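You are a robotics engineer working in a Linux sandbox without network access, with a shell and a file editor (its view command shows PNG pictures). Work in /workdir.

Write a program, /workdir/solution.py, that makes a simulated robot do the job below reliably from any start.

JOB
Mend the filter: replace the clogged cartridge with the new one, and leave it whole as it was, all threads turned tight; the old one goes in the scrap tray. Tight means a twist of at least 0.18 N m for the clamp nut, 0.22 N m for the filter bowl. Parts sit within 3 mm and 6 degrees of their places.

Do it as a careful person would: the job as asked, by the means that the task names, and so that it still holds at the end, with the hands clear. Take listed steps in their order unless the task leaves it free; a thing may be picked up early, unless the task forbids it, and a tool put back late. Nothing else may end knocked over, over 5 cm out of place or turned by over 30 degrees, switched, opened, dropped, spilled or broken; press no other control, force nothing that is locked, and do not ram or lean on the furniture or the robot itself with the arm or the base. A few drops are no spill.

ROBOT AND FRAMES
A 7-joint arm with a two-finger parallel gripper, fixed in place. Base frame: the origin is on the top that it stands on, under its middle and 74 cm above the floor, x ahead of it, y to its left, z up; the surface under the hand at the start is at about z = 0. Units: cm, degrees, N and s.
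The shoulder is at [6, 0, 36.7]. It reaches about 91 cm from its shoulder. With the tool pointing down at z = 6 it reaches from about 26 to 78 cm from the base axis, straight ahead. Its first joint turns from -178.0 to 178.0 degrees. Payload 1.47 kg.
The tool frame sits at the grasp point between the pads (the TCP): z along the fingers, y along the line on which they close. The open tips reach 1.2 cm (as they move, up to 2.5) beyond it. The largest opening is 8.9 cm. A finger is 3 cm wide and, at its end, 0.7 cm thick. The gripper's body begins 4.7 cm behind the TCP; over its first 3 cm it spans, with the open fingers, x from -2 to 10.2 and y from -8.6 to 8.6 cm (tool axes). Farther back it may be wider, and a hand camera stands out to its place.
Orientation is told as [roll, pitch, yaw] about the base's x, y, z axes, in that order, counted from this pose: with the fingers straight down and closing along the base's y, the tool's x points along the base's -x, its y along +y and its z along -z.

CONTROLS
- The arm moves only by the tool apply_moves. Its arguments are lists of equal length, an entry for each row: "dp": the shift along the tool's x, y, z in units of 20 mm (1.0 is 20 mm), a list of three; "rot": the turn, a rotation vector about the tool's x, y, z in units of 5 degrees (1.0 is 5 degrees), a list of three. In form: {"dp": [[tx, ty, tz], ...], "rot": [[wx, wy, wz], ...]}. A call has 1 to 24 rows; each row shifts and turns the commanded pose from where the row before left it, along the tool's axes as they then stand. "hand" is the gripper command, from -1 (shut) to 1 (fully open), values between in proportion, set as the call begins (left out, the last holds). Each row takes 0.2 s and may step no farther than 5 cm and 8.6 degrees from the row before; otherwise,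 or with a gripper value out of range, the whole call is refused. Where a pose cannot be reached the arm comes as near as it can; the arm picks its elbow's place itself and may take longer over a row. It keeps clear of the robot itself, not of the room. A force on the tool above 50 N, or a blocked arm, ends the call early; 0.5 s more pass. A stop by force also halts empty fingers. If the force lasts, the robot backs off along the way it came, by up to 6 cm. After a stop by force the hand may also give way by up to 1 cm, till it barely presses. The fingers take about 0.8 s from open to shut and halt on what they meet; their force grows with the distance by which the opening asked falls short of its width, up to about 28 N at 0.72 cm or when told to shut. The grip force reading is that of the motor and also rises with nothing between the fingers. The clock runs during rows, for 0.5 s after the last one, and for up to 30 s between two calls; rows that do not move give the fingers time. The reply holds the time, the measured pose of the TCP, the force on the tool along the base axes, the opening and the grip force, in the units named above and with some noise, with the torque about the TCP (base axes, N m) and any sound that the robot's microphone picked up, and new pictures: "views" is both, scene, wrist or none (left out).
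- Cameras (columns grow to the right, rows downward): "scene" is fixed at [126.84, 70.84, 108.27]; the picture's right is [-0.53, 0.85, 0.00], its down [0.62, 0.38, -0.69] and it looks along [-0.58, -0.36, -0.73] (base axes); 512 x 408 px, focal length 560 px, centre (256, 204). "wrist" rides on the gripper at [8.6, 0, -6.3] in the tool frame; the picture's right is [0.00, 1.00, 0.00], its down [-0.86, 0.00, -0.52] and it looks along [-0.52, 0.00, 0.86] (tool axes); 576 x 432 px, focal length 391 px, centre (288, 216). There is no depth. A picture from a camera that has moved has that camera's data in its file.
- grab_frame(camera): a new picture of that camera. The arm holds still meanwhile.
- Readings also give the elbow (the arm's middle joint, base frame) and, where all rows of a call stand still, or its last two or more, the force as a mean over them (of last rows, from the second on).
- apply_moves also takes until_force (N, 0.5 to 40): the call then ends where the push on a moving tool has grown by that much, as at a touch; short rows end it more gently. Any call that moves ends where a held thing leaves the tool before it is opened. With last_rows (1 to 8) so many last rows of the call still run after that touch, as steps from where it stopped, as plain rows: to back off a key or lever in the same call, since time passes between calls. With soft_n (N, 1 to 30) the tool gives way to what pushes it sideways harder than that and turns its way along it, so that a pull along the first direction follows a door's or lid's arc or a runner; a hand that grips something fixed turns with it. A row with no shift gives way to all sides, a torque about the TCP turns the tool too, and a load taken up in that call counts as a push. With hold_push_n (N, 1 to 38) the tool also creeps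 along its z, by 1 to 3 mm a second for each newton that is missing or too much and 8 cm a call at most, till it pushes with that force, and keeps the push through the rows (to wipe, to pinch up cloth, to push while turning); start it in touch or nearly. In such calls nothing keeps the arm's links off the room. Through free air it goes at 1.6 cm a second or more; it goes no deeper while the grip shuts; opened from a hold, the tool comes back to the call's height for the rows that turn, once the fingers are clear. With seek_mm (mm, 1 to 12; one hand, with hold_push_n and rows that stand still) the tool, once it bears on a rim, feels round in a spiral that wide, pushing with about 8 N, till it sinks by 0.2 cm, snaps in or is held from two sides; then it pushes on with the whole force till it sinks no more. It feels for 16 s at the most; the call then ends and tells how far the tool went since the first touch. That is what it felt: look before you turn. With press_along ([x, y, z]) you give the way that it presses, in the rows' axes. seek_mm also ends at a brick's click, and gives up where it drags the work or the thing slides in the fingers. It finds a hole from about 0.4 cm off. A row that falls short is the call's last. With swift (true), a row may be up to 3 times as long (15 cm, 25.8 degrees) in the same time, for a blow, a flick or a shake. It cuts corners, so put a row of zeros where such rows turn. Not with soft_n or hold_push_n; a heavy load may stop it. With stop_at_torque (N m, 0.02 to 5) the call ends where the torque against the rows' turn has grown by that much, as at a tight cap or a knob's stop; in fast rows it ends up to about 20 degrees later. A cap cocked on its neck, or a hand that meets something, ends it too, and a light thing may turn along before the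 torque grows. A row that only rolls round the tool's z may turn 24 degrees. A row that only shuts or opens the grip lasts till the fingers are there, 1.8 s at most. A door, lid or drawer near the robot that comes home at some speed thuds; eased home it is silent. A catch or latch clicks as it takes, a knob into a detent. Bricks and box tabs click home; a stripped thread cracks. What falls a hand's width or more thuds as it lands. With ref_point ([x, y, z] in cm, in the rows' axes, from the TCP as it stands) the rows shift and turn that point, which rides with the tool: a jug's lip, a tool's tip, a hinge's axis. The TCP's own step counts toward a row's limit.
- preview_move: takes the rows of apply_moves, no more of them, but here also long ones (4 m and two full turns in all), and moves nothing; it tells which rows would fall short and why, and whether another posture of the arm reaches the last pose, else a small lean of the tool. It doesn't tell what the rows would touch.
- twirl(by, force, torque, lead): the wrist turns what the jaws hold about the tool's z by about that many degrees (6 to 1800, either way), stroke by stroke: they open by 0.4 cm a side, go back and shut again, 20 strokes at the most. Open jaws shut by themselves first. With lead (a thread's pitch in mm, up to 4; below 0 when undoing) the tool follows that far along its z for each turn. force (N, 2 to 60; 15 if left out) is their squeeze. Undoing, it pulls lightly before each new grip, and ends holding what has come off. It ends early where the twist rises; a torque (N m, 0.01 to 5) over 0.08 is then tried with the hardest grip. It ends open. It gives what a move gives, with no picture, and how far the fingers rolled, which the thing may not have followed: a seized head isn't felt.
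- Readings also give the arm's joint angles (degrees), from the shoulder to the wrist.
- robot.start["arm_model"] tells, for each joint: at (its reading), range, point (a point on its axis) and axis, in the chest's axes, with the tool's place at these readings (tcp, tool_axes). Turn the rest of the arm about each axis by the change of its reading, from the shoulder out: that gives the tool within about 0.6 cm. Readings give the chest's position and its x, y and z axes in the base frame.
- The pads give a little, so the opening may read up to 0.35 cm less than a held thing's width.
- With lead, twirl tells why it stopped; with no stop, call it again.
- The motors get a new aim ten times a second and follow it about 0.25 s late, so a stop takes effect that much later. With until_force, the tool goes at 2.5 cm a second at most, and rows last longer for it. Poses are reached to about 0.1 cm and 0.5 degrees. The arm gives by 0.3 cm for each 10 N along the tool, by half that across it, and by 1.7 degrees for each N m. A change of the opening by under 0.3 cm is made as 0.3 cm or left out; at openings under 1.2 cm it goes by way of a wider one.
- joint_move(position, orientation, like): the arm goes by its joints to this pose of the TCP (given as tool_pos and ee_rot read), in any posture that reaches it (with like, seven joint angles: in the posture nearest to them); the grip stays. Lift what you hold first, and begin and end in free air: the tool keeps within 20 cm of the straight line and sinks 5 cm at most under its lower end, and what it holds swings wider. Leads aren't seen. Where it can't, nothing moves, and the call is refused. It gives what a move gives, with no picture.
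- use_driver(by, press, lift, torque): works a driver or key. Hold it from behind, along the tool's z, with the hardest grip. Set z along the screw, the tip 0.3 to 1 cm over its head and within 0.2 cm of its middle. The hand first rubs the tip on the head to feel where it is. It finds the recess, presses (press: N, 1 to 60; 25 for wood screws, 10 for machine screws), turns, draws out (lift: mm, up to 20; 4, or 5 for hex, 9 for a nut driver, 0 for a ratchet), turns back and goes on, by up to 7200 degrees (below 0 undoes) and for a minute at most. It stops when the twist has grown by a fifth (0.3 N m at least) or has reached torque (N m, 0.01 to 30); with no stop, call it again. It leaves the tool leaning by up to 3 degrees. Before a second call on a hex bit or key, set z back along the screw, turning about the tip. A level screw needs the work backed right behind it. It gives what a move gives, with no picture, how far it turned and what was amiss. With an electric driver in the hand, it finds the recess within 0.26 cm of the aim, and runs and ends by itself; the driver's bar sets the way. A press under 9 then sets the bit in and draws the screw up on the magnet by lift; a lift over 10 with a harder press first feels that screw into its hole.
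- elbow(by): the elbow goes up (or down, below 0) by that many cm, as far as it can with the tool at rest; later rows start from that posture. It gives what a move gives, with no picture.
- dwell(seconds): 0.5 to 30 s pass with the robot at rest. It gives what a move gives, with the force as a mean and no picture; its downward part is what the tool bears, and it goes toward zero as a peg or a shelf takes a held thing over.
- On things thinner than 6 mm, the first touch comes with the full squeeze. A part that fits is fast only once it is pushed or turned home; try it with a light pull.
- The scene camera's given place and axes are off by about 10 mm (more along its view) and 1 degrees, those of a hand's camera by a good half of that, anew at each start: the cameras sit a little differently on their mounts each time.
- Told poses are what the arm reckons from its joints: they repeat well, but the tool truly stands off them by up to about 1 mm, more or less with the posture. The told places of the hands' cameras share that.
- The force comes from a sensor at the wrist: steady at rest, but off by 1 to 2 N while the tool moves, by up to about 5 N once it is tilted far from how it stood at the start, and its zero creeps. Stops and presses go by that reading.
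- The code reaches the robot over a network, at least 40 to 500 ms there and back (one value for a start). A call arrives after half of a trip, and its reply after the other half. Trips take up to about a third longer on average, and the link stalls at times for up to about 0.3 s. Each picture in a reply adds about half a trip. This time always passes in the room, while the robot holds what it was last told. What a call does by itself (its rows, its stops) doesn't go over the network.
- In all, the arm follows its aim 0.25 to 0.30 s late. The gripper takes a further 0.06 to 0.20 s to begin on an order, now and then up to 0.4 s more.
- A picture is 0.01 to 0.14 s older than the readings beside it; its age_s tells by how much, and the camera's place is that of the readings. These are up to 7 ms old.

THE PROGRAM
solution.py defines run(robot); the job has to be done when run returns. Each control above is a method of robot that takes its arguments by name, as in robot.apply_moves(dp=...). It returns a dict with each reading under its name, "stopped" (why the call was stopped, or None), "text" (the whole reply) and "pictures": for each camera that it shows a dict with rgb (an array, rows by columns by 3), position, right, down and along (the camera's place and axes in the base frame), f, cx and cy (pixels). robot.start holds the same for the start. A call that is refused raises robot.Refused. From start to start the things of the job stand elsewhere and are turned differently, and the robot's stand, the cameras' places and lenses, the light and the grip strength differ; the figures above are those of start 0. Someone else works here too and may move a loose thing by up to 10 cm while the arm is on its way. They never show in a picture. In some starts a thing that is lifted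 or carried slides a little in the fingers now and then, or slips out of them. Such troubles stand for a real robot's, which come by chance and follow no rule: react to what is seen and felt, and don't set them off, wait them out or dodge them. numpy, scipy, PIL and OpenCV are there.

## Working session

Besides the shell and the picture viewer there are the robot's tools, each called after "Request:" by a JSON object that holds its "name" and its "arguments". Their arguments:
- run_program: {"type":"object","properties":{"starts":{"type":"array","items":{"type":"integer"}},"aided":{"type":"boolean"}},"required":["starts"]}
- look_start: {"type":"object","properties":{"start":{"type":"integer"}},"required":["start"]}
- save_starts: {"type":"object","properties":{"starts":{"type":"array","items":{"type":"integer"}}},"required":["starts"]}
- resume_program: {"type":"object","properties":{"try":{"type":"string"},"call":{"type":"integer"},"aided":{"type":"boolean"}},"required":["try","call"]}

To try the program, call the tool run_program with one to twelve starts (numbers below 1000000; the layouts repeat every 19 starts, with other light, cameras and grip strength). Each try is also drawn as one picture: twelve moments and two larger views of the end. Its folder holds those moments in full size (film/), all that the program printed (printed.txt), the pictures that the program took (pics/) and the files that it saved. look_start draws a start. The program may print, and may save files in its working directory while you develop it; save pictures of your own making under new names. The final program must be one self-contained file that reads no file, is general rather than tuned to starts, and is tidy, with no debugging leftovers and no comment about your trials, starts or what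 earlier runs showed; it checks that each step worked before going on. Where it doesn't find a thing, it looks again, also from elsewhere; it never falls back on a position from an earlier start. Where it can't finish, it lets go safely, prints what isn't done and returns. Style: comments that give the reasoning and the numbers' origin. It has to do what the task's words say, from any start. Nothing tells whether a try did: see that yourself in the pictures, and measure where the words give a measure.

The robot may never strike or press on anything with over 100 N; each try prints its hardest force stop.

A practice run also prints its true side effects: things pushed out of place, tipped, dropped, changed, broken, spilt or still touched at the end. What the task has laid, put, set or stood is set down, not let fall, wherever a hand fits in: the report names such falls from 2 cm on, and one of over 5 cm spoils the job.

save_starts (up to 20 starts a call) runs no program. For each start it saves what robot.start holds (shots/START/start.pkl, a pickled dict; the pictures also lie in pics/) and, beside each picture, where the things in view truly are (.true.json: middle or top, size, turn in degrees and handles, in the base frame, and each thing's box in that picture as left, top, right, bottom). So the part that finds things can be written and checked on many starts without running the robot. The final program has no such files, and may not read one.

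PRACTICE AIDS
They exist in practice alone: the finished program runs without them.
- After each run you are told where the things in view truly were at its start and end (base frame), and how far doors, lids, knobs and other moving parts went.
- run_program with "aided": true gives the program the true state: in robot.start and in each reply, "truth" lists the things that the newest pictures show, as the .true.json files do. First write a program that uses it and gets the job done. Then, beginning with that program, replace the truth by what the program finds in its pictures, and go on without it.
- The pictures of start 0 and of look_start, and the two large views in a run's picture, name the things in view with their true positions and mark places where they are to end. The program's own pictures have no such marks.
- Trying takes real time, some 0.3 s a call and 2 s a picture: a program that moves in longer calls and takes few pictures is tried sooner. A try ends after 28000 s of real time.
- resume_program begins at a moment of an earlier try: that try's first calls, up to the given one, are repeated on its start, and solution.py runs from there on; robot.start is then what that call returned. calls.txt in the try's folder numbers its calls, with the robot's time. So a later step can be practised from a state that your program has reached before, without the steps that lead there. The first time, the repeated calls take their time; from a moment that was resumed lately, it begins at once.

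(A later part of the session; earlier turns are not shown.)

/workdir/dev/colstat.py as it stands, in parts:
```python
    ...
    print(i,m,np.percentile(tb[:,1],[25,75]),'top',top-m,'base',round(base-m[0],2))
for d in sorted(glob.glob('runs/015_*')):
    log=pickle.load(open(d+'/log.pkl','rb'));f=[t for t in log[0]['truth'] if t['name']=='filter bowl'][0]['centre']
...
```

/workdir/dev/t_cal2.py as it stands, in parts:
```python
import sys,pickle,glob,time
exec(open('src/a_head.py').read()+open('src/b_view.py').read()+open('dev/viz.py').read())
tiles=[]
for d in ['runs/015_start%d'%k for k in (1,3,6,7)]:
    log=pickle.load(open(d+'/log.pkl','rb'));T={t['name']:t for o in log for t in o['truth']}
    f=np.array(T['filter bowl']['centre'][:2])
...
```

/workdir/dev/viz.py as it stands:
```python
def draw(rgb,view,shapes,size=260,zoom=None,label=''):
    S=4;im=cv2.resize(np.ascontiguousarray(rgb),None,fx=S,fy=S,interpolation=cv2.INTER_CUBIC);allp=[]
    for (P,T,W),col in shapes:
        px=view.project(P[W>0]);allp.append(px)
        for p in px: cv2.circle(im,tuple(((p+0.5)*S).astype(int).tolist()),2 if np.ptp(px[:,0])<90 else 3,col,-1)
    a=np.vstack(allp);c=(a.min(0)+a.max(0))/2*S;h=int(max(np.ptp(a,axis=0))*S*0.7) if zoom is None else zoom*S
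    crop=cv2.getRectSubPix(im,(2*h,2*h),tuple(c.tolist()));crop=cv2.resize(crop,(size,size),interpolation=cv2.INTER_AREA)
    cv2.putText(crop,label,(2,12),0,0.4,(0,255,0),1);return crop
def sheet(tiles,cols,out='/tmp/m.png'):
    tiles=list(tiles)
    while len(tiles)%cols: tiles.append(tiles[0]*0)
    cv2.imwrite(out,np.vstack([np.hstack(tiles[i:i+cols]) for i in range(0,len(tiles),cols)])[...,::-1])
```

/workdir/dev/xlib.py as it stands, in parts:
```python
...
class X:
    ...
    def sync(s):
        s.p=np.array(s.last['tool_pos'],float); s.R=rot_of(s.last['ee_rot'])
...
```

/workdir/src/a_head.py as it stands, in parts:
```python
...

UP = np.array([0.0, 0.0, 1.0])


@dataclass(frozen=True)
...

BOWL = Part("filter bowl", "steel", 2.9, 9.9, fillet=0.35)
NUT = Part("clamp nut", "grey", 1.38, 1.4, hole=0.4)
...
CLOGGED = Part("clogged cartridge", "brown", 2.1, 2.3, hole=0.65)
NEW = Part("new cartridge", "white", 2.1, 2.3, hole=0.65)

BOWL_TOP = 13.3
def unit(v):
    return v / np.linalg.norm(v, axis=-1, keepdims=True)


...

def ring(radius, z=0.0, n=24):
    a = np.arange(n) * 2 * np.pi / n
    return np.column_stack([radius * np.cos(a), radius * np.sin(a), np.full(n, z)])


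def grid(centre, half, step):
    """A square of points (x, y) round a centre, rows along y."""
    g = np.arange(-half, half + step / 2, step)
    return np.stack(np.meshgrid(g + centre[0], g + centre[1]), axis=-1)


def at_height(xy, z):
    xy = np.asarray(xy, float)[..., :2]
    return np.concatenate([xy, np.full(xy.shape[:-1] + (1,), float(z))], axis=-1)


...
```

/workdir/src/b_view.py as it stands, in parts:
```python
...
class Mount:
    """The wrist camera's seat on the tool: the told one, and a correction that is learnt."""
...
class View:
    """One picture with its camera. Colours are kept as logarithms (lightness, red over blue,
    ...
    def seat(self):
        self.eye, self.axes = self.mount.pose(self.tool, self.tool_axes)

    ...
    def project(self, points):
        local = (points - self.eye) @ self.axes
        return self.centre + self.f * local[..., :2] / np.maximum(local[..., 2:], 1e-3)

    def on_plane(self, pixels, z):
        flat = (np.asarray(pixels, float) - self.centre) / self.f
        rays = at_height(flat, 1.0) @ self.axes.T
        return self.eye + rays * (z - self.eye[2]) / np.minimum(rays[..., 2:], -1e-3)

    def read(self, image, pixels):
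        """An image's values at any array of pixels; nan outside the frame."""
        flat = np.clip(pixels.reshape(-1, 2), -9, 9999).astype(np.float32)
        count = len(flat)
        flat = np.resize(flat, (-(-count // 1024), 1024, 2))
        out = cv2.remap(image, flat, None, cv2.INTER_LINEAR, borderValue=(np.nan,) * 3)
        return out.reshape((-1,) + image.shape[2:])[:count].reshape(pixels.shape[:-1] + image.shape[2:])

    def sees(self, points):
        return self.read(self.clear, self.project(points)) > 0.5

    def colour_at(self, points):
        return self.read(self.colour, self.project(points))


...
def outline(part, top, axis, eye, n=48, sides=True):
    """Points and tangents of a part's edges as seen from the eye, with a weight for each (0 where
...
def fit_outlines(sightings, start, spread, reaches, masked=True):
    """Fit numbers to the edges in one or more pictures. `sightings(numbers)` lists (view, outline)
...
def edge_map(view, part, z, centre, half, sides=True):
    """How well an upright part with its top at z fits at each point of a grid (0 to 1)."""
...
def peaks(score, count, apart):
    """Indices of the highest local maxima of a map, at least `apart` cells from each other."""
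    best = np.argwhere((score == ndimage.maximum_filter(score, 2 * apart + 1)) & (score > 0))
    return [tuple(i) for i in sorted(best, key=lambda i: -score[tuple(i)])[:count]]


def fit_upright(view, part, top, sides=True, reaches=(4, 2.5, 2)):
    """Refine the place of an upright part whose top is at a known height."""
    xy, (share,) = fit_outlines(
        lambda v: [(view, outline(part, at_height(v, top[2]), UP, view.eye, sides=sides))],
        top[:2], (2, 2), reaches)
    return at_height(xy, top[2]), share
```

View /tmp/m.png

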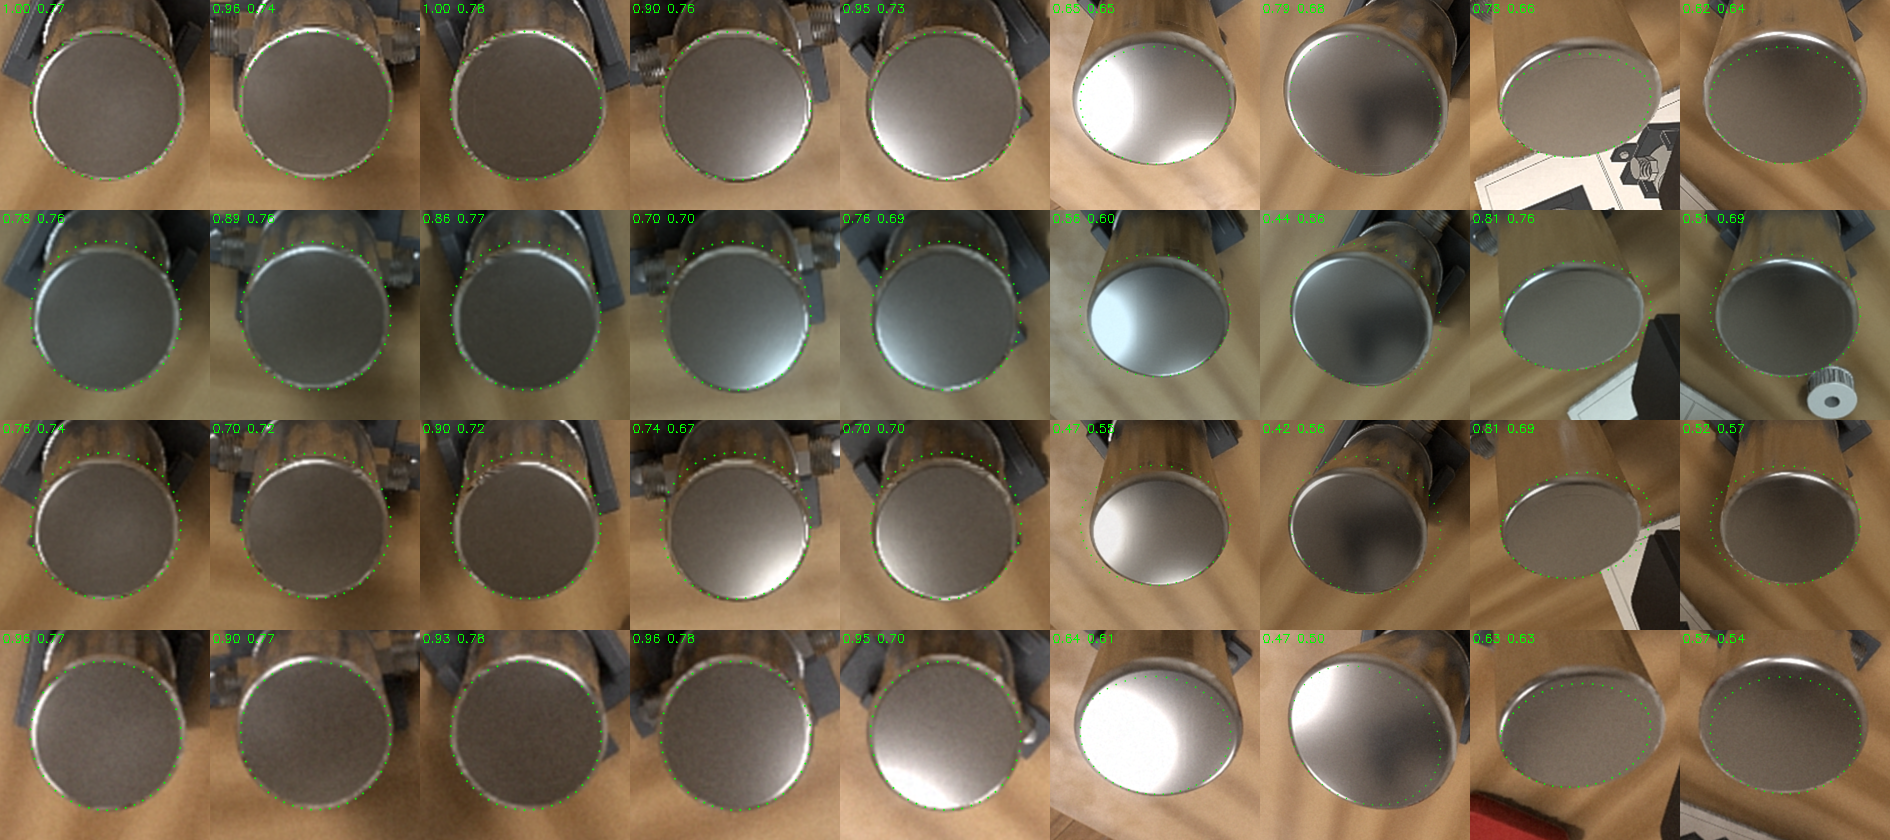

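```bash
cd /workdir && cat > src/c_cal.py <<'E'

# ---------------------------------------------------------------------------------------------
# Finding the filter's axis, and with it the wrist camera's true seat
# ---------------------------------------------------------------------------------------------

class Calibration:
    """The filter is fixed, so its top must come out at one place however the hand is turned or
    raised. That gives both the place and the camera's seat, which is told only to about 6 mm
    (more along the view) and 0.6 degrees."""

    SPREAD = np.array([0.6, 0.6, 1.0, 0.6, 0.6, 0.6, 10.0, 10.0])

    def __init__(self, mount, centre):
        self.mount, self.centre = mount, np.array(centre[:2], float)
        self.sights = []        # (view, part, height of its top, its pixel, its distance)

    def apply(self, numbers):
        self.mount.fix, self.centre = numbers[:6].copy(), numbers[6:].copy()
        for view, *_ in self.sights:
            view.seat()

    def add(self, view, part, z, half):
        """Take in a picture of a part on the filter's axis. False if the part is not in it."""
        best_top, best_share = None, 0.55
        for rise in (0.0, -0.8, 0.8):
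            places, score = edge_map(view, part, z + rise, self.centre, half, sides=False)
            for index in peaks(score, 2, 3):
                top, (share,) = fit_outlines(
                    lambda v: [(view, outline(part, v, UP, view.eye, sides=False))],
                    places[index], (2, 2, 1), (4, 2.5, 2))
                if share > best_share:
                    best_top, best_share = top, share
            if best_share > 0.8:
                break
        if best_top is None:
            return False
        self.sights.append((view, part, z, view.project(best_top), np.linalg.norm(best_top - view.eye)))
        prior = np.concatenate([np.zeros(6), self.centre])

        def misfit(numbers):
            self.apply(numbers)
            rows = [(numbers - prior) / self.SPREAD]
            for seen, thing, height, pixel, distance in self.sights:
                top = at_height(self.centre, height)
                size = seen.f * thing.radius * (1 / np.linalg.norm(top - seen.eye) - 1 / distance)
                rows.append(np.append(seen.project(top) - pixel, size) / 0.5)   # good to 0.5 px
            return np.concatenate(rows)

        start = np.concatenate([self.mount.fix, self.centre])
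        self.apply(least_squares(misfit, start, loss="soft_l1", f_scale=2.0).x)
        return True

    def scatter(self):
        """How far each picture's own finding lies from the common place, in cm."""
        return np.array([np.linalg.norm(view.on_plane(pixel, z)[:2] - self.centre)
                         for view, _, z, pixel, _ in self.sights])

E
cat > dev/t_cal.py <<'E'
import sys,pickle,glob,time
exec(''.join(open('src/'+f).read() for f in('a_head.py','b_view.py','c_cal.py')))
np.set_printoptions(precision=2,suppress=True,linewidth=200)
import dataclasses
fil=float(sys.argv[1]) if len(sys.argv)>1 else .35
rad=float(sys.argv[2]) if len(sys.argv)>2 else 2.9
BOWL=dataclasses.replace(BOWL,fillet=fil,radius=rad)
for d in sorted(glob.glob('runs/015_*')):
    log=pickle.load(open(d+'/log.pkl','rb'));T={t['name']:t for o in log for t in o['truth']}
    f=np.array(T['filter bowl']['centre'][:2]);t0=time.time()
    m=Mount(log[0]);cal=Calibration(m,f+[1,1]);V=[];ok=[]
    for k,o in enumerate(log[1:]):
        v=View(o,'wrist',m);V.append(v);ok.append(int(cal.add(v,BOWL,BOWL_TOP,4 if k<2 else 2)))
    c=np.array(T['new cartridge']['centre'][:2]);E=[]
    for v in V:
        v.seat()
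        if v.sees(at_height(c,2.3)+ring(2.5)).all():
            t,s=fit_upright(v,NEW,at_height(c,2.3));E.append(t[:2]-c-(cal.centre-f))
    print(d[9:],sum(ok),'fix',m.fix,'e',cal.centre-f,'sc %.2f'%cal.scatter().max(),'cart',*E,'%.1fs'%(time.time()-t0))
E
python dev/t_cal.py;  python dev/t_cal.py 0.45 2.9
```

```text
start1 9 fix [ 0.    0.24  0.88 -0.43 -0.04  0.65] e [-0.01  0.03] sc 0.15 cart [-0.14 -0.18] [-0.16 -0.23] 0.9s
start11 9 fix [-0.61  0.29  0.12 -0.31 -0.13 -0.11] e [-0.04  0.1 ] sc 0.08 cart [ 0.01 -0.04] [ 0.06 -0.08] [ 0.07 -0.04] [0.01 0.03] [-0.   -0.01] 0.9s
start12 9 fix [ 0.25 -0.44 -0.28 -0.31 -0.38  0.04] e [-0.03 -0.09] sc 0.13 cart [ 0.13 -0.03] [ 0.27 -0.02] [0.07 0.04] [0.26 0.04] 0.8s
start14 9 fix [-0.48 -0.32  0.18 -0.01 -0.39  0.08] e [-0.04  0.03] sc 0.09 cart [-0.04  0.04] [-0.01  0.  ] [0.08 0.05] [-0.03  0.05] [-0.    0.04] 0.8s
start15 9 fix [-0.41 -0.12 -0.31 -0.18  0.3   0.55] e [-0.04  0.02] sc 0.15 cart [0.02 0.05] [ 0.01 -0.01] [-0.    0.02] [ 0.   -0.04] 0.8s
start17 9 fix [ 0.46 -0.02 -0.2  -0.21  0.13  0.63] e [-0.1 -0. ] sc 0.09 cart [-0.06 -0.06] [-0.01 -0.14] [ 0.  -0.1] [ 0.03 -0.02] [-0.05 -0.05] [-0.02 -0.09] 0.8s
start2 9 fix [ 0.48 -0.1  -0.47 -0.05 -0.19 -0.24] e [0.05 0.06] sc 0.08 cart 0.7s
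start3 9 fix [ 0.17  0.33 -0.59  0.38 -0.18  0.03] e [ 0.   -0.03] sc 0.08 cart [-0.02 -0.02] [0.11 0.01] [ 0.1  -0.02] 0.7s
start4 9 fix [-0.52 -0.26 -0.17 -0.18 -0.04 -0.17] e [ 0.   -0.02] sc 0.06 cart [-0.04  0.11] [-0.01  0.08] [0.08 0.13] [0.04 0.09] 0.8s
start5 9 fix [ 0.06 -0.33 -0.27  0.68 -0.1   0.46] e [ 0.   -0.01] sc 0.06 cart [0.12 0.17] [0.07 0.16] 0.8s
start6 9 fix [ 1.25 -0.09 -0.9   0.6  -0.17  0.53] e [-0.08 -0.07] sc 0.06 cart [-0.02 -0.01] [ 0.06 -0.08] [ 0.1  -0.01] [ 0.05 -0.03] 0.7s
start7 9 fix [-0.36  0.73  1.23 -0.11 -0.28  1.03] e [0.02 0.03] sc 0.14 cart [-0.08  0.21] 0.8s
start1 9 fix [ 0.01  0.25  0.93 -0.42 -0.04  0.72] e [-0.01  0.02] sc 0.15 cart [-0.18 -0.14] [-0.22 -0.21] 0.8s
start11 9 fix [-0.59  0.27  0.19 -0.33 -0.17 -0.14] e [-0.03  0.11] sc 0.08 cart [ 0.01 -0.08] [ 0.05 -0.11] [ 0.06 -0.08] [ 0.02 -0.04] [ 0.03 -0.05] 0.8s
start12 9 fix [ 0.24 -0.41 -0.23 -0.28 -0.38  0.11] e [-0.02 -0.08] sc 0.06 cart [ 0.09 -0.07] [ 0.25 -0.06] [0.06 0.01] [0.2 0. ] 0.9s
start14 9 fix [-0.48 -0.31  0.23 -0.02 -0.39  0.21] e [-0.03  0.04] sc 0.07 cart [-0.06  0.04] [-0.05 -0.  ] [0.04 0.03] [-0.06  0.05] [-0.07  0.02] 0.8s
start15 9 fix [-0.42 -0.13 -0.24 -0.19  0.31  0.56] e [-0.04  0.02] sc 0.11 cart [0.04 0.06] [0.04 0.02] [0.05 0.02] [ 0.06 -0.  ] 0.8s
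start17 9 fix [ 0.52 -0.05 -0.15 -0.18  0.04  0.32] e [-0.11  0.  ] sc 0.09 cart [-0. -0.] [ 0.05 -0.1 ] [ 0.07 -0.07] [0.09 0.06] [0.05 0.04] [ 0.03 -0.04] 0.8s
start2 9 fix [ 0.45 -0.09 -0.4  -0.06 -0.13 -0.21] e [0.05 0.06] sc 0.08 cart 0.7s
start3 9 fix [ 0.19  0.32 -0.53  0.38 -0.21 -0.08] e [ 0.   -0.03] sc 0.08 cart [-0.02  0.03] [0.1  0.04] [0.06 0.04] 0.8s
start4 9 fix [-0.57 -0.2  -0.12 -0.17  0.07  0.2 ] e [ 0.02 -0.01] sc 0.06 cart [-0.05  0.08] [-0.05  0.04] [0.06 0.03] [0.   0.03] 0.8s
start5 9 fix [ 0.06 -0.31 -0.22  0.68 -0.09  0.56] e [ 0.01 -0.02] sc 0.06 cart [0.13 0.14] [0.1  0.13] 0.7s
start6 9 fix [ 1.31 -0.08 -0.84  0.65 -0.26  0.44] e [-0.09 -0.07] sc 0.06 cart [-0.03  0.02] [ 0.05 -0.06] [0.11 0.01] [0.04 0.03] 0.7s
start7 9 fix [-0.34  0.69  1.29 -0.09 -0.31  0.71] e [0.02 0.04] sc 0.14 cart [0.05 0.32] 0.7s
```

```bash
cd /workdir && cat > dev/t_map.py <<'E'
import sys,pickle,glob,time
exec(''.join(open('src/'+f).read() for f in('a_head.py','b_view.py','c_cal.py','../dev/viz.py')))
import warnings;warnings.simplefilter('ignore')
tiles=[]
for d in ['runs/015_start%d'%k for k in (1,3,5,14,15,7)]:
    log=pickle.load(open(d+'/log.pkl','rb'));T={t['name']:t for o in log for t in o['truth']}
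    f=np.array(T['filter bowl']['centre'][:2])
    m=Mount(log[0]);cal=Calibration(m,f+[1,1]);V=[]
    for k,o in enumerate(log[1:]):
        v=View(o,'wrist',m);V.append(v);cal.add(v,BOWL,BOWL_TOP,4 if k<2 else 2)
    G=at_height(grid(f,40,0.25),0)[::-1]
    C=[];Tx=[];RGB=[]
    for v,o in zip(V[:5],log[1:]):
        c=v.colour_at(G);s=v.sees(G);c[~s]=np.nan;C.append(c)
        r=v.read(o['pictures']['wrist']['rgb'].astype('f4'),v.project(G));r[~s]=np.nan;RGB.append(r)
        L=v.colour[...,0];hp=np.abs(cv2.GaussianBlur(L,(0,0),0.6)-cv2.GaussianBlur(L,(0,0),1.8))
        t=v.read(cv2.GaussianBlur(hp,(0,0),1.5),v.project(G));t[~s]=np.nan;Tx.append(t)
    C=np.nanmedian(C,0);Tx=np.nanmedian(Tx,0);ref=np.nanmedian(np.array([v.colour_at(at_height(f,0)+ring(9)) for v in V[:5]]).reshape(-1,3),0)
    g=lambda a:cv2.applyColorMap(np.clip(np.nan_to_num(a)*255,0,255).astype('u1'),cv2.COLORMAP_JET)[...,::-1]
    tiles+=[np.nan_to_num(np.nanmedian(RGB,0)).astype('u1'),g((C[...,1]-ref[1])/0.8+0.5),g((C[...,2]-ref[2])/0.16+0.5),g(Tx/0.03)]
tiles=[cv2.resize(t,(240,240),interpolation=cv2.INTER_AREA) for t in tiles]
sheet(tiles,8)
E
python dev/t_map.py
```

```text
(no output)
```

View /tmp/m.png

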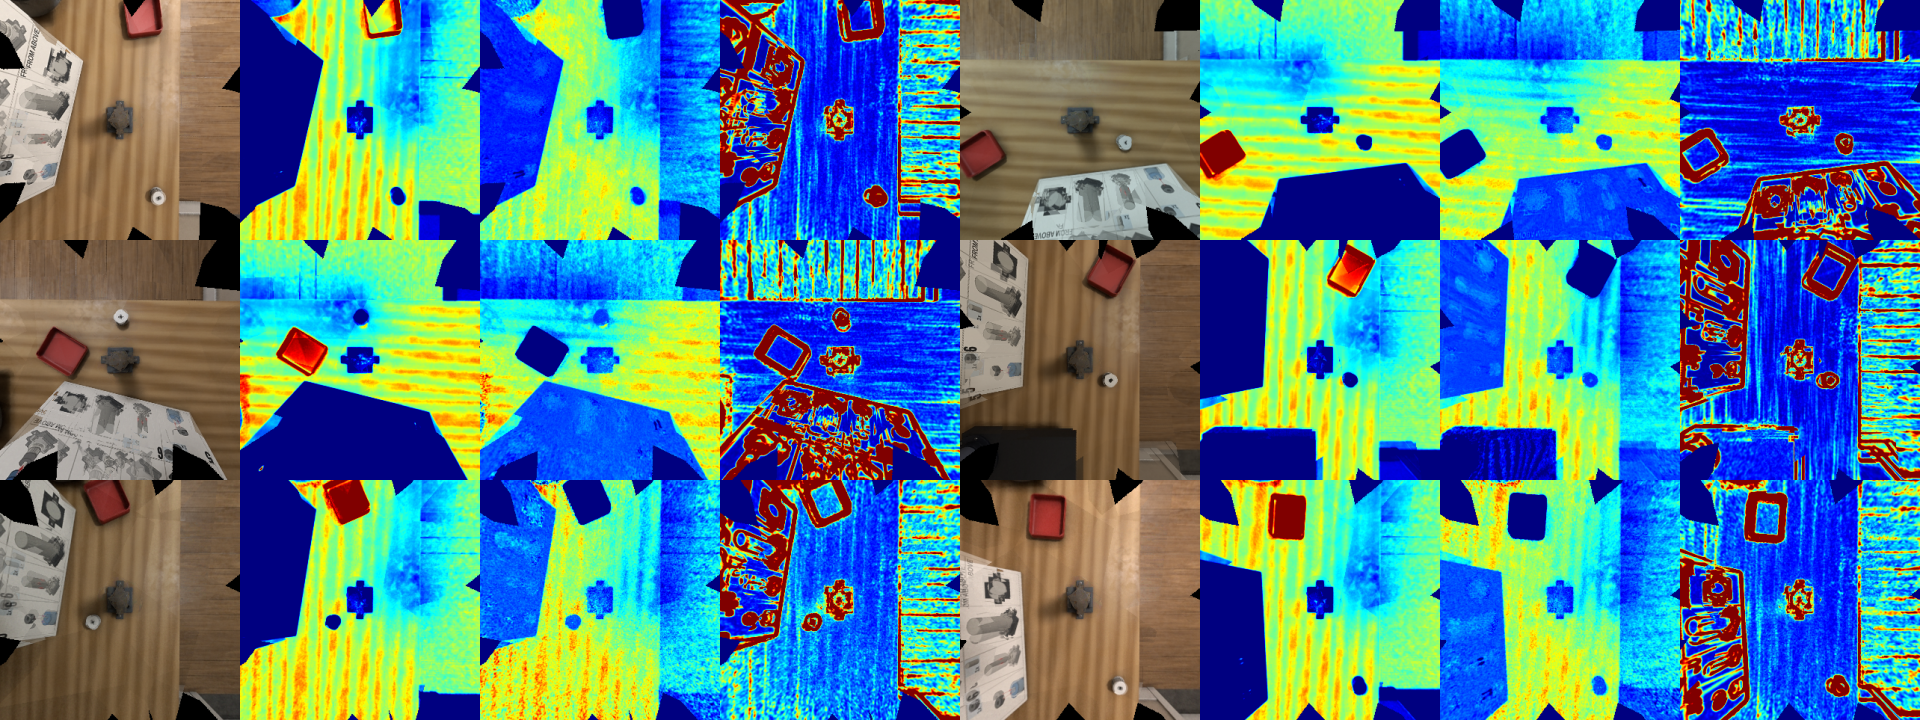

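```bash
cd /workdir && python - <<'E'
import pickle,glob,numpy as np
for i in range(19):
    s=pickle.load(open(f'shots/{i}/start.pkl','rb'));print(i,s['joint angles'],s['elbow'],s['ee_rot'])
for d in sorted(glob.glob('runs/015_*')):
    log=pickle.load(open(d+'/log.pkl','rb'));print(d[9:],log[1]['joint angles'],log[-1]['joint angles'],log[-1]['elbow'])
E
cat > dev/e11.py <<'E'
import time
def run(robot):
    x=X(robot); F=open('out.txt','w')
    T={t['name']:t for t in robot.start['truth']}
    c=np.array(T['filter bowl']['centre'])[:2]
    az=np.degrees(np.arctan2(c[1],c[0]-6))
    def pv(p,R,tag):
        rv=Ro.from_matrix(x.R.T@R).as_rotvec(degrees=True);t=time.time()
        o=robot.preview_move(dp=[(x.R.T@(np.array(p)-x.p)/2).tolist()],rot=[(rv/5).tolist()])
        print(tag,{k:v for k,v in o.items() if k!='pictures'},file=F)
    o=robot.apply_moves(dp=[[0,0,-(40-x.p[2])/2/3]]*3,rot=[[0,0,0]]*3);x.last=o;x.sync()
    o=robot.joint_move(position=[c[0],c[1],38],orientation=[0,0,(az+360)%360-180],like=[az,0,0,105,0,75,0]);x.last=o;x.sync()
    print(o['text'],file=F)
    u=np.array([np.cos(np.radians(az)),np.sin(np.radians(az))])
    for r in (60,73,80,18): pv([6+r*u[0],r*u[1],4],x.R,r)
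    o=robot.joint_move(position=[c[0],c[1],38],orientation=[0,0,(az+90+360)%360-180],like=[az,0,0,105,0,75,-90]);x.last=o;x.sync()
    print(o['text'],file=F)
    F.close()
E
cat dev/xlib.py dev/e11.py > solution.py
```

```text
0 [49.7, -19.3, 7.6, 123.0, 2.6, 76.0, -123.8] [2.38, -3.21, 66.1] [0.1, -0.1, 0.1]
1 [-41.6, -21.0, 19.5, 129.3, 7.3, 70.7, 154.3] [2.79, 5.21, 65.78] [0.0, 0.0, 0.0]
2 [-49.5, -16.0, 25.6, 117.6, 7.0, 76.9, 153.5] [5.5, 4.1, 66.21] [-0.1, 0.0, 0.2]
3 [-100.2, -46.8, 61.8, 118.2, 40.0, 88.9, 131.0] [13.99, 18.51, 58.61] [0.1, 0.0, -0.2]
4 [39.8, -12.0, 3.2, 117.7, 0.7, 74.2, -137.2] [5.11, -0.39, 66.49] [0.0, 0.0, 0.0]
5 [64.5, 6.1, 5.6, 107.7, -0.6, 66.2, -109.6] [9.1, 7.7, 65.32] [0.1, 0.0, -0.1]
6 [-52.6, -23.4, 4.7, 131.8, 2.0, 71.6, 131.1] [2.21, 5.71, 65.7] [0.0, 0.0, 0.0]
7 [-109.1, -13.9, 5.0, 118.5, 1.3, 75.5, 75.4] [7.12, 1.68, 66.4] [0.1, -0.1, 0.0]
8 [54.9, -17.4, 7.6, 128.9, 2.3, 68.4, -118.8] [3.3, -2.68, 66.19] [-0.1, 0.0, 0.1]
9 [23.8, 2.9, 9.4, 114.7, -0.5, 62.4, -146.5] [11.8, 3.5, 65.69] [0.0, 0.0, -0.1]
10 [62.7, -32.2, -28.3, 130.7, -14.9, 78.8, -138.8] [2.79, -11.6, 64.0] [0.0, 0.0, 0.0]
11 [-56.0, -13.2, 5.6, 124.7, 1.4, 68.4, 128.9] [5.48, 1.62, 66.4] [0.0, 0.0, 0.1]
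12 [51.4, -28.7, 6.0, 131.6, 2.9, 77.0, -124.1] [-0.39, -7.11, 64.91] [0.0, 0.0, 0.1]
13 [69.4, -21.4, 10.6, 138.1, 4.3, 63.1, -102.7] [3.01, -5.19, 65.91] [-0.1, 0.0, -0.1]
14 [97.1, -12.9, 5.4, 130.5, 1.3, 62.3, -78.4] [5.69, -1.51, 66.41] [0.1, 0.0, 0.0]
15 [-38.4, -27.4, 5.8, 129.5, 2.7, 77.8, 146.2] [-0.62, 5.9, 65.13] [0.0, 0.0, -0.1]
16 [68.0, -35.6, -37.2, 137.3, -21.5, 73.6, -137.3] [3.8, -13.91, 63.01] [0.0, 0.0, 0.0]
17 [93.2, -41.4, -64.3, 124.6, -37.5, 79.1, -136.0] [11.69, -17.41, 60.19] [0.0, 0.0, 0.1]
18 [54.5, -29.8, 6.0, 141.4, 3.1, 68.3, -121.6] [-0.29, -7.8, 64.69] [-0.1, 0.0, 0.1]
start1 [-52.7, 6.2, -10.2, 104.0, 0.9, 69.9, -0.7] [-74.6, 18.0, 12.7, 118.6, -5.6, 43.9, -105.9] [10.79, -13.09, 63.0]
start11 [-28.7, 4.9, 18.4, 105.9, -1.8, 69.6, 1.3] [-45.1, 19.9, 35.6, 120.0, -16.6, 44.8, -98.1] [18.11, -7.8, 62.8]
start12 [52.7, 17.8, 20.8, 90.0, -6.6, 73.7, 4.1] [32.8, 34.1, 43.1, 104.2, -28.9, 52.9, -90.8] [20.49, 13.7, 58.81]
start14 [73.6, -12.8, 4.0, 124.9, 1.1, 67.9, -1.2] [59.5, 1.6, 18.5, 140.4, -0.9, 38.1, -109.4] [7.5, 5.81, 65.91]
start15 [-50.1, 8.9, -26.9, 101.7, 4.6, 70.4, -3.4] [-71.6, 19.2, -3.3, 116.2, 1.6, 44.5, -110.7] [10.29, -13.89, 62.6]
start17 [81.1, -3.9, -47.7, 114.5, -3.2, 68.3, 2.6] [46.5, 10.4, -14.5, 129.5, 3.9, 40.4, -112.6] [14.0, 6.59, 64.6]
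start2 [-42.4, -11.8, -2.9, 124.0, -0.5, 67.9, 0.6] [-49.1, 2.4, 3.7, 139.3, -0.2, 38.3, -109.6] [10.5, -4.7, 65.8]
start3 [-106.9, -28.4, 124.9, 86.0, 23.4, 77.9, -14.7] [-124.7, -31.2, 152.0, 101.8, 18.2, 51.5, -121.8] [18.89, 14.3, 59.42]
start4 [32.7, 10.6, 1.3, 98.6, -0.3, 70.9, 0.2] [11.8, 23.1, 23.7, 113.2, -12.5, 46.0, -101.2] [21.09, 5.3, 61.79]
start5 [39.4, 1.3, -15.6, 109.9, 0.2, 69.0, -0.1] [12.0, 13.8, 12.1, 124.5, -4.4, 42.1, -106.9] [17.5, 3.61, 63.9]
start6 [-22.9, 0.6, 9.9, 110.9, -0.1, 68.3, 0.1] [-45.1, 15.5, 32.6, 125.1, -12.0, 42.3, -101.2] [16.51, -6.6, 63.8]
start7 [-87.6, 8.4, 13.8, 101.6, -2.2, 70.4, 1.7] [-113.8, 25.0, 41.7, 115.6, -22.6, 47.4, -94.0] [2.8, -15.99, 61.61]
```

Request:
{"name": "run_program", "arguments": {"starts": [3,15,17], "aided": true}}

```text
start 3: the program ran to its end; ended at 8 s after 7 calls; force stops 0; side effects: none; picture: runs/016_start3/film.png
truly, at the start (base frame, cm): new cartridge middle [69.2, 22.5, 1.2], turned 72.0 degrees; filter bowl middle [55.0, 29.5, 8.4], turned 180.0 degrees; scrap top [22.5, 18.6, 0.4], turned -147.0 degrees; leaflet middle [63.8, 3.1, 13.3], turned -173.0 degrees
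truly, at the end (base frame, cm): new cartridge middle [69.2, 22.5, 1.2], turned 72.0 degrees; filter bowl middle [55.0, 29.5, 8.4], turned 180.0 degrees; scrap top [22.5, 18.6, 0.4], turned -147.0 degrees; leaflet middle [63.8, 3.1, 13.3], turned -173.0 degrees

start 15: the program ran to its end; ended at 8 s after 7 calls; force stops 0; side effects: none; picture: runs/016_start15/film.png
truly, at the start (base frame, cm): new cartridge middle [11.0, -57.1, 1.2], turned 119.0 degrees; filter bowl middle [19.5, -50.0, 8.4], turned 90.0 degrees; scrap top [15.4, -17.5, 0.4], turned 115.0 degrees; scrap tray middle [15.4, -17.5, 1.1], turned 115.0 degrees
truly, at the end (base frame, cm): new cartridge middle [11.0, -57.1, 1.2], turned 119.0 degrees; filter bowl middle [19.5, -50.0, 8.4], turned 90.0 degrees; scrap top [15.4, -17.5, 0.4], turned 115.0 degrees; leaflet middle [-7.9, -39.8, 13.3], turned 81.0 degrees

start 17: the program ran to its end; ended at 10 s after 7 calls; force stops 0; side effects: none; picture: runs/016_start17/film.png
truly, at the start (base frame, cm): new cartridge middle [52.6, 12.4, 1.2], turned 50.0 degrees; filter bowl middle [45.0, 24.5, 8.4], turned 180.0 degrees; scrap top [25.6, 32.6, 0.4], turned -176.0 degrees; leaflet middle [46.0, -9.5, 13.3], turned 177.0 degrees
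truly, at the end (base frame, cm): new cartridge middle [52.6, 12.4, 1.2], turned 50.0 degrees; filter bowl middle [45.0, 24.5, 8.4], turned 180.0 degrees; scrap top [25.6, 32.6, 0.4], turned -176.0 degrees; scrap tray middle [25.6, 32.6, 1.1], turned -176.0 degrees; leaflet middle [46.0, -9.5, 13.3], turned 177.0 degrees
```

```bash
cd /workdir && cat runs/016_start3/out.txt; grep -h "joint angles" runs/016_start1[57]/out.txt; cat runs/016_start3/calls.txt | cut -c1-200
```

```text
time: 4.8
tool_pos: [54.98, 29.54, 37.99]
ee_rot: [0.0, 0.2, -148.8]
contact_force: [-0.2, -0.4, 0.2]
wrist_torque: [0.07, -0.05, 0.0]
gripper_width: 8.88
grasp_force: 0.2
joint angles: [30.2, 18.8, 1.1, 84.1, -0.4, 76.9, 0.1]
elbow: [18.4, 7.3, 62.71]
chest position: [0.0, -0.02, 36.7]
chest axes: [[1.0, 0.0001, 0.0], [-0.0001, 1.0, 0.0], [0.0, 0.0, 1.0]]
60 {'stopped': None, 'text': 'every row is in reach', 'every row is in reach': '', 'truth': [{'name': 'new cartridge', 'centre': [69.2, 22.5, 1.2], 'size': [4.2, 4.2, 2.3], 'yaw': 72.0, 'tilt': 0, 'foot_top_z': [0.0, 2.3]}, {'name': 'filter bowl', 'centre': [55.0, 29.5, 8.4], 'size': [5.8, 5.8, 9.9], 'yaw': 180.0, 'tilt': 0, 'foot_top_z': [3.4, 13.3]}, {'name': 'scrap', 'top': [22.5, 18.6, 0.4], 'size': [12.4, 10.4], 'yaw': -147.0}, {'name': 'leaflet', 'centre': [63.8, 3.1, 13.3], 'size': [42.0, 19.3, 26.5], 'yaw': -173.0, 'tilt': 0, 'foot_top_z': [0.0, 26.5]}]}
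73 {'stopped': None, 'text': 'would fall short: row 1 (row 1: the arm is stretched; short by 1.5 cm and 0.0 degrees; no clear posture reaches the last pose from here; it does with the tool turned by [8.0, -13.0, 0.0] degrees about the base axes)', 'would fall short': 'row 1 (row 1: the arm is stretched; short by 1.5 cm and 0.0 degrees; no clear posture reaches the last pose from here; it does with the tool turned by [8.0, -13.0, 0.0] degrees about the base axes)', 'truth': [{'name': 'new cartridge', 'centre': [69.2, 22.5, 1.2], 'size': [4.2, 4.2, 2.3], 'yaw': 72.0, 'tilt': 0, 'foot_top_z': [0.0, 2.3]}, {'name': 'filter bowl', 'centre': [55.0, 29.5, 8.4], 'size': [5.8, 5.8, 9.9], 'yaw': 180.0, 'tilt': 0, 'foot_top_z': [3.4, 13.3]}, {'name': 'scrap', 'top': [22.5, 18.6, 0.4], 'size': [12.4, 10.4], 'yaw': -147.0}, {'name': 'leaflet', 'centre': [63.8, 3.1, 13.3], 'size': [42.0, 19.3, 26.5], 'yaw': -173.0, 'tilt': 0, 'foot_top_z': [0.0, 26.5]}]}
80 {'stopped': None, 'text': 'would fall short: row 1 (row 1: the arm is stretched; short by 13.3 cm and 0.0 degrees; no clear posture reaches the last pose from here)', 'would fall short': 'row 1 (row 1: the arm is stretched; short by 13.3 cm and 0.0 degrees; no clear posture reaches the last pose from here)', 'truth': [{'name': 'new cartridge', 'centre': [69.2, 22.5, 1.2], 'size': [4.2, 4.2, 2.3], 'yaw': 72.0, 'tilt': 0, 'foot_top_z': [0.0, 2.3]}, {'name': 'filter bowl', 'centre': [55.0, 29.5, 8.4], 'size': [5.8, 5.8, 9.9], 'yaw': 180.0, 'tilt': 0, 'foot_top_z': [3.4, 13.3]}, {'name': 'scrap', 'top': [22.5, 18.6, 0.4], 'size': [12.4, 10.4], 'yaw': -147.0}, {'name': 'leaflet', 'centre': [63.8, 3.1, 13.3], 'size': [42.0, 19.3, 26.5], 'yaw': -173.0, 'tilt': 0, 'foot_top_z': [0.0, 26.5]}]}
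18 {'stopped': None, 'text': 'every row is in reach', 'every row is in reach': '', 'truth': [{'name': 'new cartridge', 'centre': [69.2, 22.5, 1.2], 'size': [4.2, 4.2, 2.3], 'yaw': 72.0, 'tilt': 0, 'foot_top_z': [0.0, 2.3]}, {'name': 'filter bowl', 'centre': [55.0, 29.5, 8.4], 'size': [5.8, 5.8, 9.9], 'yaw': 180.0, 'tilt': 0, 'foot_top_z': [3.4, 13.3]}, {'name': 'scrap', 'top': [22.5, 18.6, 0.4], 'size': [12.4, 10.4], 'yaw': -147.0}, {'name': 'leaflet', 'centre': [63.8, 3.1, 13.3], 'size': [42.0, 19.3, 26.5], 'yaw': -173.0, 'tilt': 0, 'foot_top_z': [0.0, 26.5]}]}
time: 8.0
tool_pos: [54.99, 29.49, 37.98]
ee_rot: [0.1, 0.1, -59.2]
contact_force: [-0.3, 0.1, 0.1]
wrist_torque: [0.0, -0.05, 0.0]
gripper_width: 8.88
grasp_force: 0.0
joint angles: [28.1, 18.9, 3.6, 84.1, -1.1, 77.0, -89.1]
elbow: [18.6, 7.1, 62.7]
chest position: [0.0, -0.02, 36.7]
chest axes: [[1.0, 0.0, 0.0], [0.0, 1.0, 0.0], [0.0, 0.0, 1.0]]
joint angles: [-66.7, 8.0, -9.0, 98.6, 1.5, 73.7, -1.0]
joint angles: [-69.4, 7.9, -5.8, 98.7, 0.8, 73.5, -90.7]
joint angles: [34.6, -3.4, -2.4, 112.0, -0.1, 71.2, 0.3]
joint angles: [35.6, -3.4, -3.3, 112.0, -0.4, 71.3, -89.6]
1 1.2 s apply_moves
2 4.8 s joint_move
3 5.0 s preview_move
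4 5.1 s preview_move
5 5.2 s preview_move
6 5.4 s preview_move
7 8.0 s joint_move
```

Request:
{"name": "save_starts", "arguments": {"starts": [19,20,21,22,23,24,25,26,27,28,29,30,31,32,33,34,35,36,37]}}

```text
shots/19: start.pkl, pics/000_scene.true.json, pics/000_wrist.true.json
shots/20: start.pkl, pics/000_scene.true.json, pics/000_wrist.true.json
shots/21: start.pkl, pics/000_scene.true.json, pics/000_wrist.true.json
shots/22: start.pkl, pics/000_scene.true.json, pics/000_wrist.true.json
shots/23: start.pkl, pics/000_scene.true.json, pics/000_wrist.true.json
shots/24: start.pkl, pics/000_scene.true.json, pics/000_wrist.true.json
shots/25: start.pkl, pics/000_scene.true.json, pics/000_wrist.true.json
shots/26: start.pkl, pics/000_scene.true.json, pics/000_wrist.true.json
shots/27: start.pkl, pics/000_scene.true.json, pics/000_wrist.true.json
shots/28: start.pkl, pics/000_scene.true.json, pics/000_wrist.true.json
shots/29: start.pkl, pics/000_scene.true.json, pics/000_wrist.true.json
shots/30: start.pkl, pics/000_scene.true.json, pics/000_wrist.true.json
shots/31: start.pkl, pics/000_scene.true.json, pics/000_wrist.true.json
shots/32: start.pkl, pics/000_scene.true.json, pics/000_wrist.true.json
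shots/33: start.pkl, pics/000_scene.true.json, pics/000_wrist.true.json
shots/34: start.pkl, pics/000_scene.true.json, pics/000_wrist.true.json
shots/35: start.pkl, pics/000_scene.true.json, pics/000_wrist.true.json
shots/36: start.pkl, pics/000_scene.true.json, pics/000_wrist.true.json
shots/37: start.pkl, pics/000_scene.true.json, pics/000_wrist.true.json
```

```bash
cd /workdir && cat > src/d_find.py <<'E'

# ---------------------------------------------------------------------------------------------
# Finding things by colour and outline. Colours are taken relative to the table's wood as the
# same camera sees it, which cancels that camera's brightness and cast.
# ---------------------------------------------------------------------------------------------

def wood_colour(colours):
    """The typical colour among those that can be wood (red over blue by a good third or more)."""
    colours = colours.reshape(-1, 3)
    warm = (colours[:, 1] > 0.3) & (colours[:, 1] < 0.95) & (np.abs(colours[:, 2] - 0.07) < 0.1)
    return np.median(colours[warm], axis=0) if warm.any() else np.array([4.7, 0.6, 0.06])


def looks(kind, colours):
    """Whether colours (relative to the wood) are of a kind. Uncoloured things lie 0.35 to 0.5
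    under the wood in red over blue; glare on the table takes off up to 0.25."""
    light, warm, green = np.moveaxis(colours, -1, 0)
    plain = (warm < -0.25) & (warm > -0.8)
    return {
        "wood": lambda: (warm > -0.27) & (warm < 0.35) & (np.abs(green) < 0.1),
        "red": lambda: (green < -0.27) & (warm > -0.25),
        "blue": lambda: warm < -0.8,
        "white": lambda: plain & (light > -0.5),
        "grey": lambda: plain & (light > -1.3) & (light < 0.55),
        "black": lambda: (warm < -0.15) & (warm > -0.8) & (light < -0.5),
        "steel": lambda: (warm < -0.12) & (warm > -0.8),
        "brown": lambda: (warm > -0.05) & (green > -0.27) & (green < -0.02),
    }[kind]()


def share_of(kind, view, wood, points):
    """The share of those points that the view sees which have a kind of colour (last axis)."""
    seen = view.sees(points)
    right = looks(kind, view.colour_at(points) - wood) & seen
    return right.sum(axis=-1) / np.maximum(seen.sum(axis=-1), 0.5 * seen.shape[-1])


def filter_places(view, wood):
    """Likely places of the filter, best first: a dark foot on open table, over it a mirror body
    that shows the table's colour, and a round top at the bowl's height."""
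    places = at_height(grid(ARM_AXIS, 72, 1.0), 0)
    towards = unit(at_height(view.eye - places, 0))[..., None, :]
    beside = np.cross(UP, towards)

    def arc(radius, z, half_angle):
        a = np.radians(np.linspace(-half_angle, half_angle, 11))[:, None]
        return places[..., None, :] + radius * (np.cos(a) * towards + np.sin(a) * beside) + z * UP

    foot = view.colour_at(arc(3.7, 1.0, 100)) - wood
    score = np.mean((foot[..., 0] < -0.25) & (foot[..., 1] < -0.2), axis=-1)
    score *= share_of("wood", view, wood, arc(9.0, 0.0, 120))
    score *= 0.3 + 0.7 * share_of("wood", view, wood, arc(2.9, 8.0, 50))
    score *= 0.5 + 0.5 * share_of("steel", view, wood, places[..., None, :] + ring(1.7, BOWL_TOP, 8))
    score *= np.abs(np.linalg.norm(places[..., :2] - ARM_AXIS, axis=-1) - 47) < 25
    found = []
    for index in peaks(ndimage.gaussian_filter(score, 0.7), 4, 5):
        tops, fit = edge_map(view, BOWL, BOWL_TOP, places[index], 2.0, sides=False)
        if score[index] > 0.15:
            found.append((score[index] * fit.max(), tops.reshape(-1, 3)[fit.argmax()][:2]))
    return [place for _, place in sorted(found, key=lambda entry: -entry[0])]


def find_tray(view, wood, centre, half):
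    """The tray's middle and the heading of its long side, or None: its 13 x 11 cm outline is
    slid and turned over the red in the picture, at half its height. Hidden spots don't count."""
    step = 0.25 if half < 30 else 0.5
    places = at_height(grid(centre, half, step), 1.6)
    red = looks("red", view.colour_at(places) - wood)
    votes = (np.where(red, 1.0, -1.0) * view.sees(places)).astype(np.float32)
    box, best = grid((0, 0), 10.5, step), (0.45, None)
    for heading in np.radians(np.arange(0, 180, 4)):
        u, v = np.abs(box @ direction(heading)), np.abs(box @ direction(heading + np.pi / 2))
        inside = (u < 6.5) & (v < 5.5)
        kernel = inside - 0.3 * ((u < 8.0) & (v < 7.0) & ~inside)
        score = cv2.filter2D(votes, -1, kernel / inside.sum(), borderType=cv2.BORDER_CONSTANT)
        if score.max() > best[0]:
            best = (score.max(), (places.reshape(-1, 3)[score.argmax()][:2], heading))
    return best[1]


def find_upright(view, wood, part, centre, half, floor=0.0, ground="wood"):
    """The top of a part that stands within `half` of a centre, or None. Colour proposes places,
    the outline has to confirm them, and open ground has to lie round most of it."""
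    z, r = floor + part.height, part.radius
    face = np.vstack([ring(0.5 * r, n=6), ring(0.8 * r, n=10)])
    places = at_height(grid(centre, half, r / 4), z)[..., None, :]
    score = share_of(part.colour, view, wood, places + face)
    score *= 1.1 - share_of(part.colour, view, wood, places + ring(1.6 * r, n=12))
    score = ndimage.gaussian_filter(score, 0.8)
    guesses = [(places[i][0], 0.5 * r) for i in peaks(score, 4, 4) if score[i] > 0.3]
    best_top, best_share = None, 0.6
    for guess, slack in guesses + [(np.asarray(centre), min(half, 4.0))]:
        tops, fit = edge_map(view, part, z, guess, slack, sides=part is not BOWL)
        top, share = fit_upright(view, part, tops.reshape(-1, 3)[fit.argmax()], sides=part is not BOWL)
        if (share > best_share and view.sees(top + ring(r)).mean() > 0.6
                and share_of(part.colour, view, wood, top + face) > (0.3 if part is BOWL else 0.6)
                and share_of(ground, view, wood, at_height(top, floor) + ring(r + 1.5)) > 0.3):
            best_top, best_share = top, share
            if share > 0.75:
                break
    return best_top

E
python - <<'E'
s=open('/workdir/src/a_head.py').read()
s=s.replace('''UP = np.array([0.0, 0.0, 1.0])
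''','''UP = np.array([0.0, 0.0, 1.0])
ARM_AXIS = np.array([6.0, 0.0])         # the arm's first joint turns about this upright line
''').replace('''def ring(''','''def direction(radians):
    return np.array([np.cos(radians), np.sin(radians)])


def ring(''')
open('/workdir/src/a_head.py','w').write(s)
E
cat > dev/lib.py <<'E'
import sys,pickle,glob,time,json,os
for _f in sorted(glob.glob('/workdir/src/*.py')): exec(compile(open(_f).read(),_f,'exec'))
exec(open('/workdir/dev/viz.py').read())
np.set_printoptions(precision=2,suppress=True,linewidth=200)
E
cat > dev/t_scene.py <<'E'
exec(open('dev/lib.py').read())
for i in sorted(int(d) for d in os.listdir('shots')):
    s=pickle.load(open(f'shots/{i}/start.pkl','rb'));v=View(s,'scene');t0=time.time()
    T={t['name']:t for t in json.load(open(f'shots/{i}/pics/000_scene.true.json'))['things']}
    wood=wood_colour(v.colour_at(at_height(grid(ARM_AXIS,70,2),0)))
    F=filter_places(v,wood);f=np.array(T['filter bowl']['centre'][:2])
    tr=find_tray(v,wood,ARM_AXIS,85)
    c=find_upright(v,wood,NEW,f,45)
    e=lambda p,n:(p[:2]-T[n]['centre'][:2]) if p is not None and n in T else p
    print(i,wood,len(F),F[0]-f,'tray',tr and e(tr[0],'scrap tray'),'cart',e(c,'new cartridge'),'%.1fs'%(time.time()-t0))
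E
python dev/t_scene.py
```

```text
0 [4.6  0.6  0.02] 4 [ 0.68 -0.82] tray [ 0.3 -1.1] cart [ 0.99 -0.7 ] 0.9s
1 [4.72 0.6  0.07] 1 [-2.52 -1.02] tray [-3.1 -0.3] cart [-1.9  -1.19] 0.6s
2 [4.64 0.52 0.06] 4 [-0.03 -0.32] tray [ 70.  -26.5] cart [0.39 0.3 ] 0.5s
3 [4.45 0.63 0.03] 4 [ 0.5 -0. ] tray [23.  18.5] cart [0.52 0.01] 0.5s
4 [4.86 0.57 0.06] 2 [-2.03  1.96] tray [-1.2  1.2] cart [-2.01  1.92] 0.6s
5 [4.5  0.49 0.04] 4 [-3.05  0.64] tray [-2.6  0.4] cart [-2.82  1.13] 0.5s
6 [4.58 0.62 0.04] 4 [ 0.36 -0.04] tray [30.  13.5] cart [0.17 0.02] 0.5s
7 [4.65 0.58 0.02] 4 [ 1.06 -0.82] tray [ 1.6 -1.4] cart [0.69 0.27] 0.7s
8 [4.66 0.54 0.05] 4 [2.09 2.12] tray [2.7 2. ] cart [1.61 1.71] 0.6s
9 [4.51 0.64 0.03] 4 [-1.16  1.06] tray [-1.  1.] cart [-1.11  0.7 ] 0.7s
10 [4.4  0.62 0.02] 4 [-3.27 -1.27] tray [-6.  -2.3] cart [-2.38 -0.93] 0.7s
11 [4.55 0.59 0.07] 2 [ 1.34 -0.16] tray [74.5 -2. ] cart [ 1.34 -0.25] 0.7s
12 [4.51 0.65 0.06] 4 [-0.67  1.01] tray [ 7.  46.5] cart [-0.47  1.23] 0.7s
13 [4.34 0.49 0.03] 4 [1.86 0.62] tray [2.3 0.6] cart [1.26 0.59] 0.7s
14 [4.53 0.61 0.06] 1 [ 0.44 -0.53] tray [24.5 68. ] cart [ 0.38 -0.45] 0.7s
15 [4.4  0.6  0.05] 4 [1.56 1.61] tray [1.1 2.5] cart [1.67 1.83] 0.6s
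16 [4.6  0.64 0.04] 4 [-1.26 -1.3 ] tray [-1.9 -1.1] cart [-1.16 -1.31] 0.7s
17 [4.33 0.68 0.01] 4 [ 0.4 -1.1] tray [25.5 31.5] cart [ 0.56 -1.36] 0.6s
18 [4.3  0.63 0.05] 4 [0.26 0.2 ] tray [-0.4  0.5] cart [0.92 0.62] 0.6s
19 [4.65 0.51 0.05] 3 [-1.61 -0.81] tray [-1.7 -1.6] cart [-1.82 -1.  ] 0.5s
20 [4.71 0.66 0.02] 4 [-0.12 -0.51] tray [ 36.5 -12.5] cart [-0.46 -0.75] 0.5s
21 [4.66 0.61 0.08] 2 [ 2.07 -4.12] tray [ 72. -30.] cart [ 3.14 -4.97] 0.5s
22 [4.46 0.56 0.02] 4 [-0.7   0.45] tray [22.  19.5] cart [-1.08  0.23] 0.5s
23 [4.23 0.54 0.04] 4 [ 0.27 -0.24] tray [ 0.8 -0.3] cart [ 0.29 -0.14] 0.5s
24 [4.58 0.51 0.04] 1 [2.11 0.61] tray [33.5 22.5] cart [2.03 0.77] 0.5s
25 [4.43 0.53 0.03] 4 [ 2.01 -1.56] tray [32.5 12. ] cart [ 1.3  -1.68] 0.5s
26 [4.39 0.48 0.03] 4 [ 2.14 -3.35] tray [ 11.5 -28. ] cart [ 1.37 -2.02] 0.5s
27 [4.71 0.5  0.08] 4 [1.85 0.87] tray [2.7 1. ] cart [1.69 0.19] 0.5s
28 [4.43 0.6  0.03] 4 [-1.49 -1.71] tray [-1.5 -2. ] cart [-1.47 -1.62] 0.5s
29 [4.53 0.53 0.05] 2 [1.63 0.25] tray [1.5 1.2] cart [2.44 0.32] 0.5s
30 [4.89 0.43 0.05] 2 [-1.22  0.5 ] tray [72.5 -0.5] cart [-1.21  0.69] 0.5s
31 [4.37 0.56 0.05] 4 [-0.52  2.52] tray [0.1 2.3] cart [-1.18  1.63] 0.5s
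32 [4.59 0.59 0.04] 2 [-1.79 -0.29] tray [-1.2 -0.4] cart [-1.4  -1.05] 0.6s
33 [4.9  0.53 0.04] 4 [ 1.88 -1.48] tray [27. 67.] cart [ 1.91 -1.42] 0.5s
34 [4.63 0.55 0.02] 4 [0.77 0.44] tray [0.6 0. ] cart [0.82 0.76] 0.6s
35 [4.39 0.6  0.04] 4 [0.26 1.23] tray [32.  21.5] cart [-0.42  1.41] 0.6s
36 [4.48 0.59 0.05] 2 [-1.28 -0.93] tray [24.5 31. ] cart [-1.31 -1.43] 0.7s
37 [4.59 0.59 0.06] 2 [-3.53  0.32] tray [ 7.5 29.5] cart [-4.21  0.08] 0.6s
```

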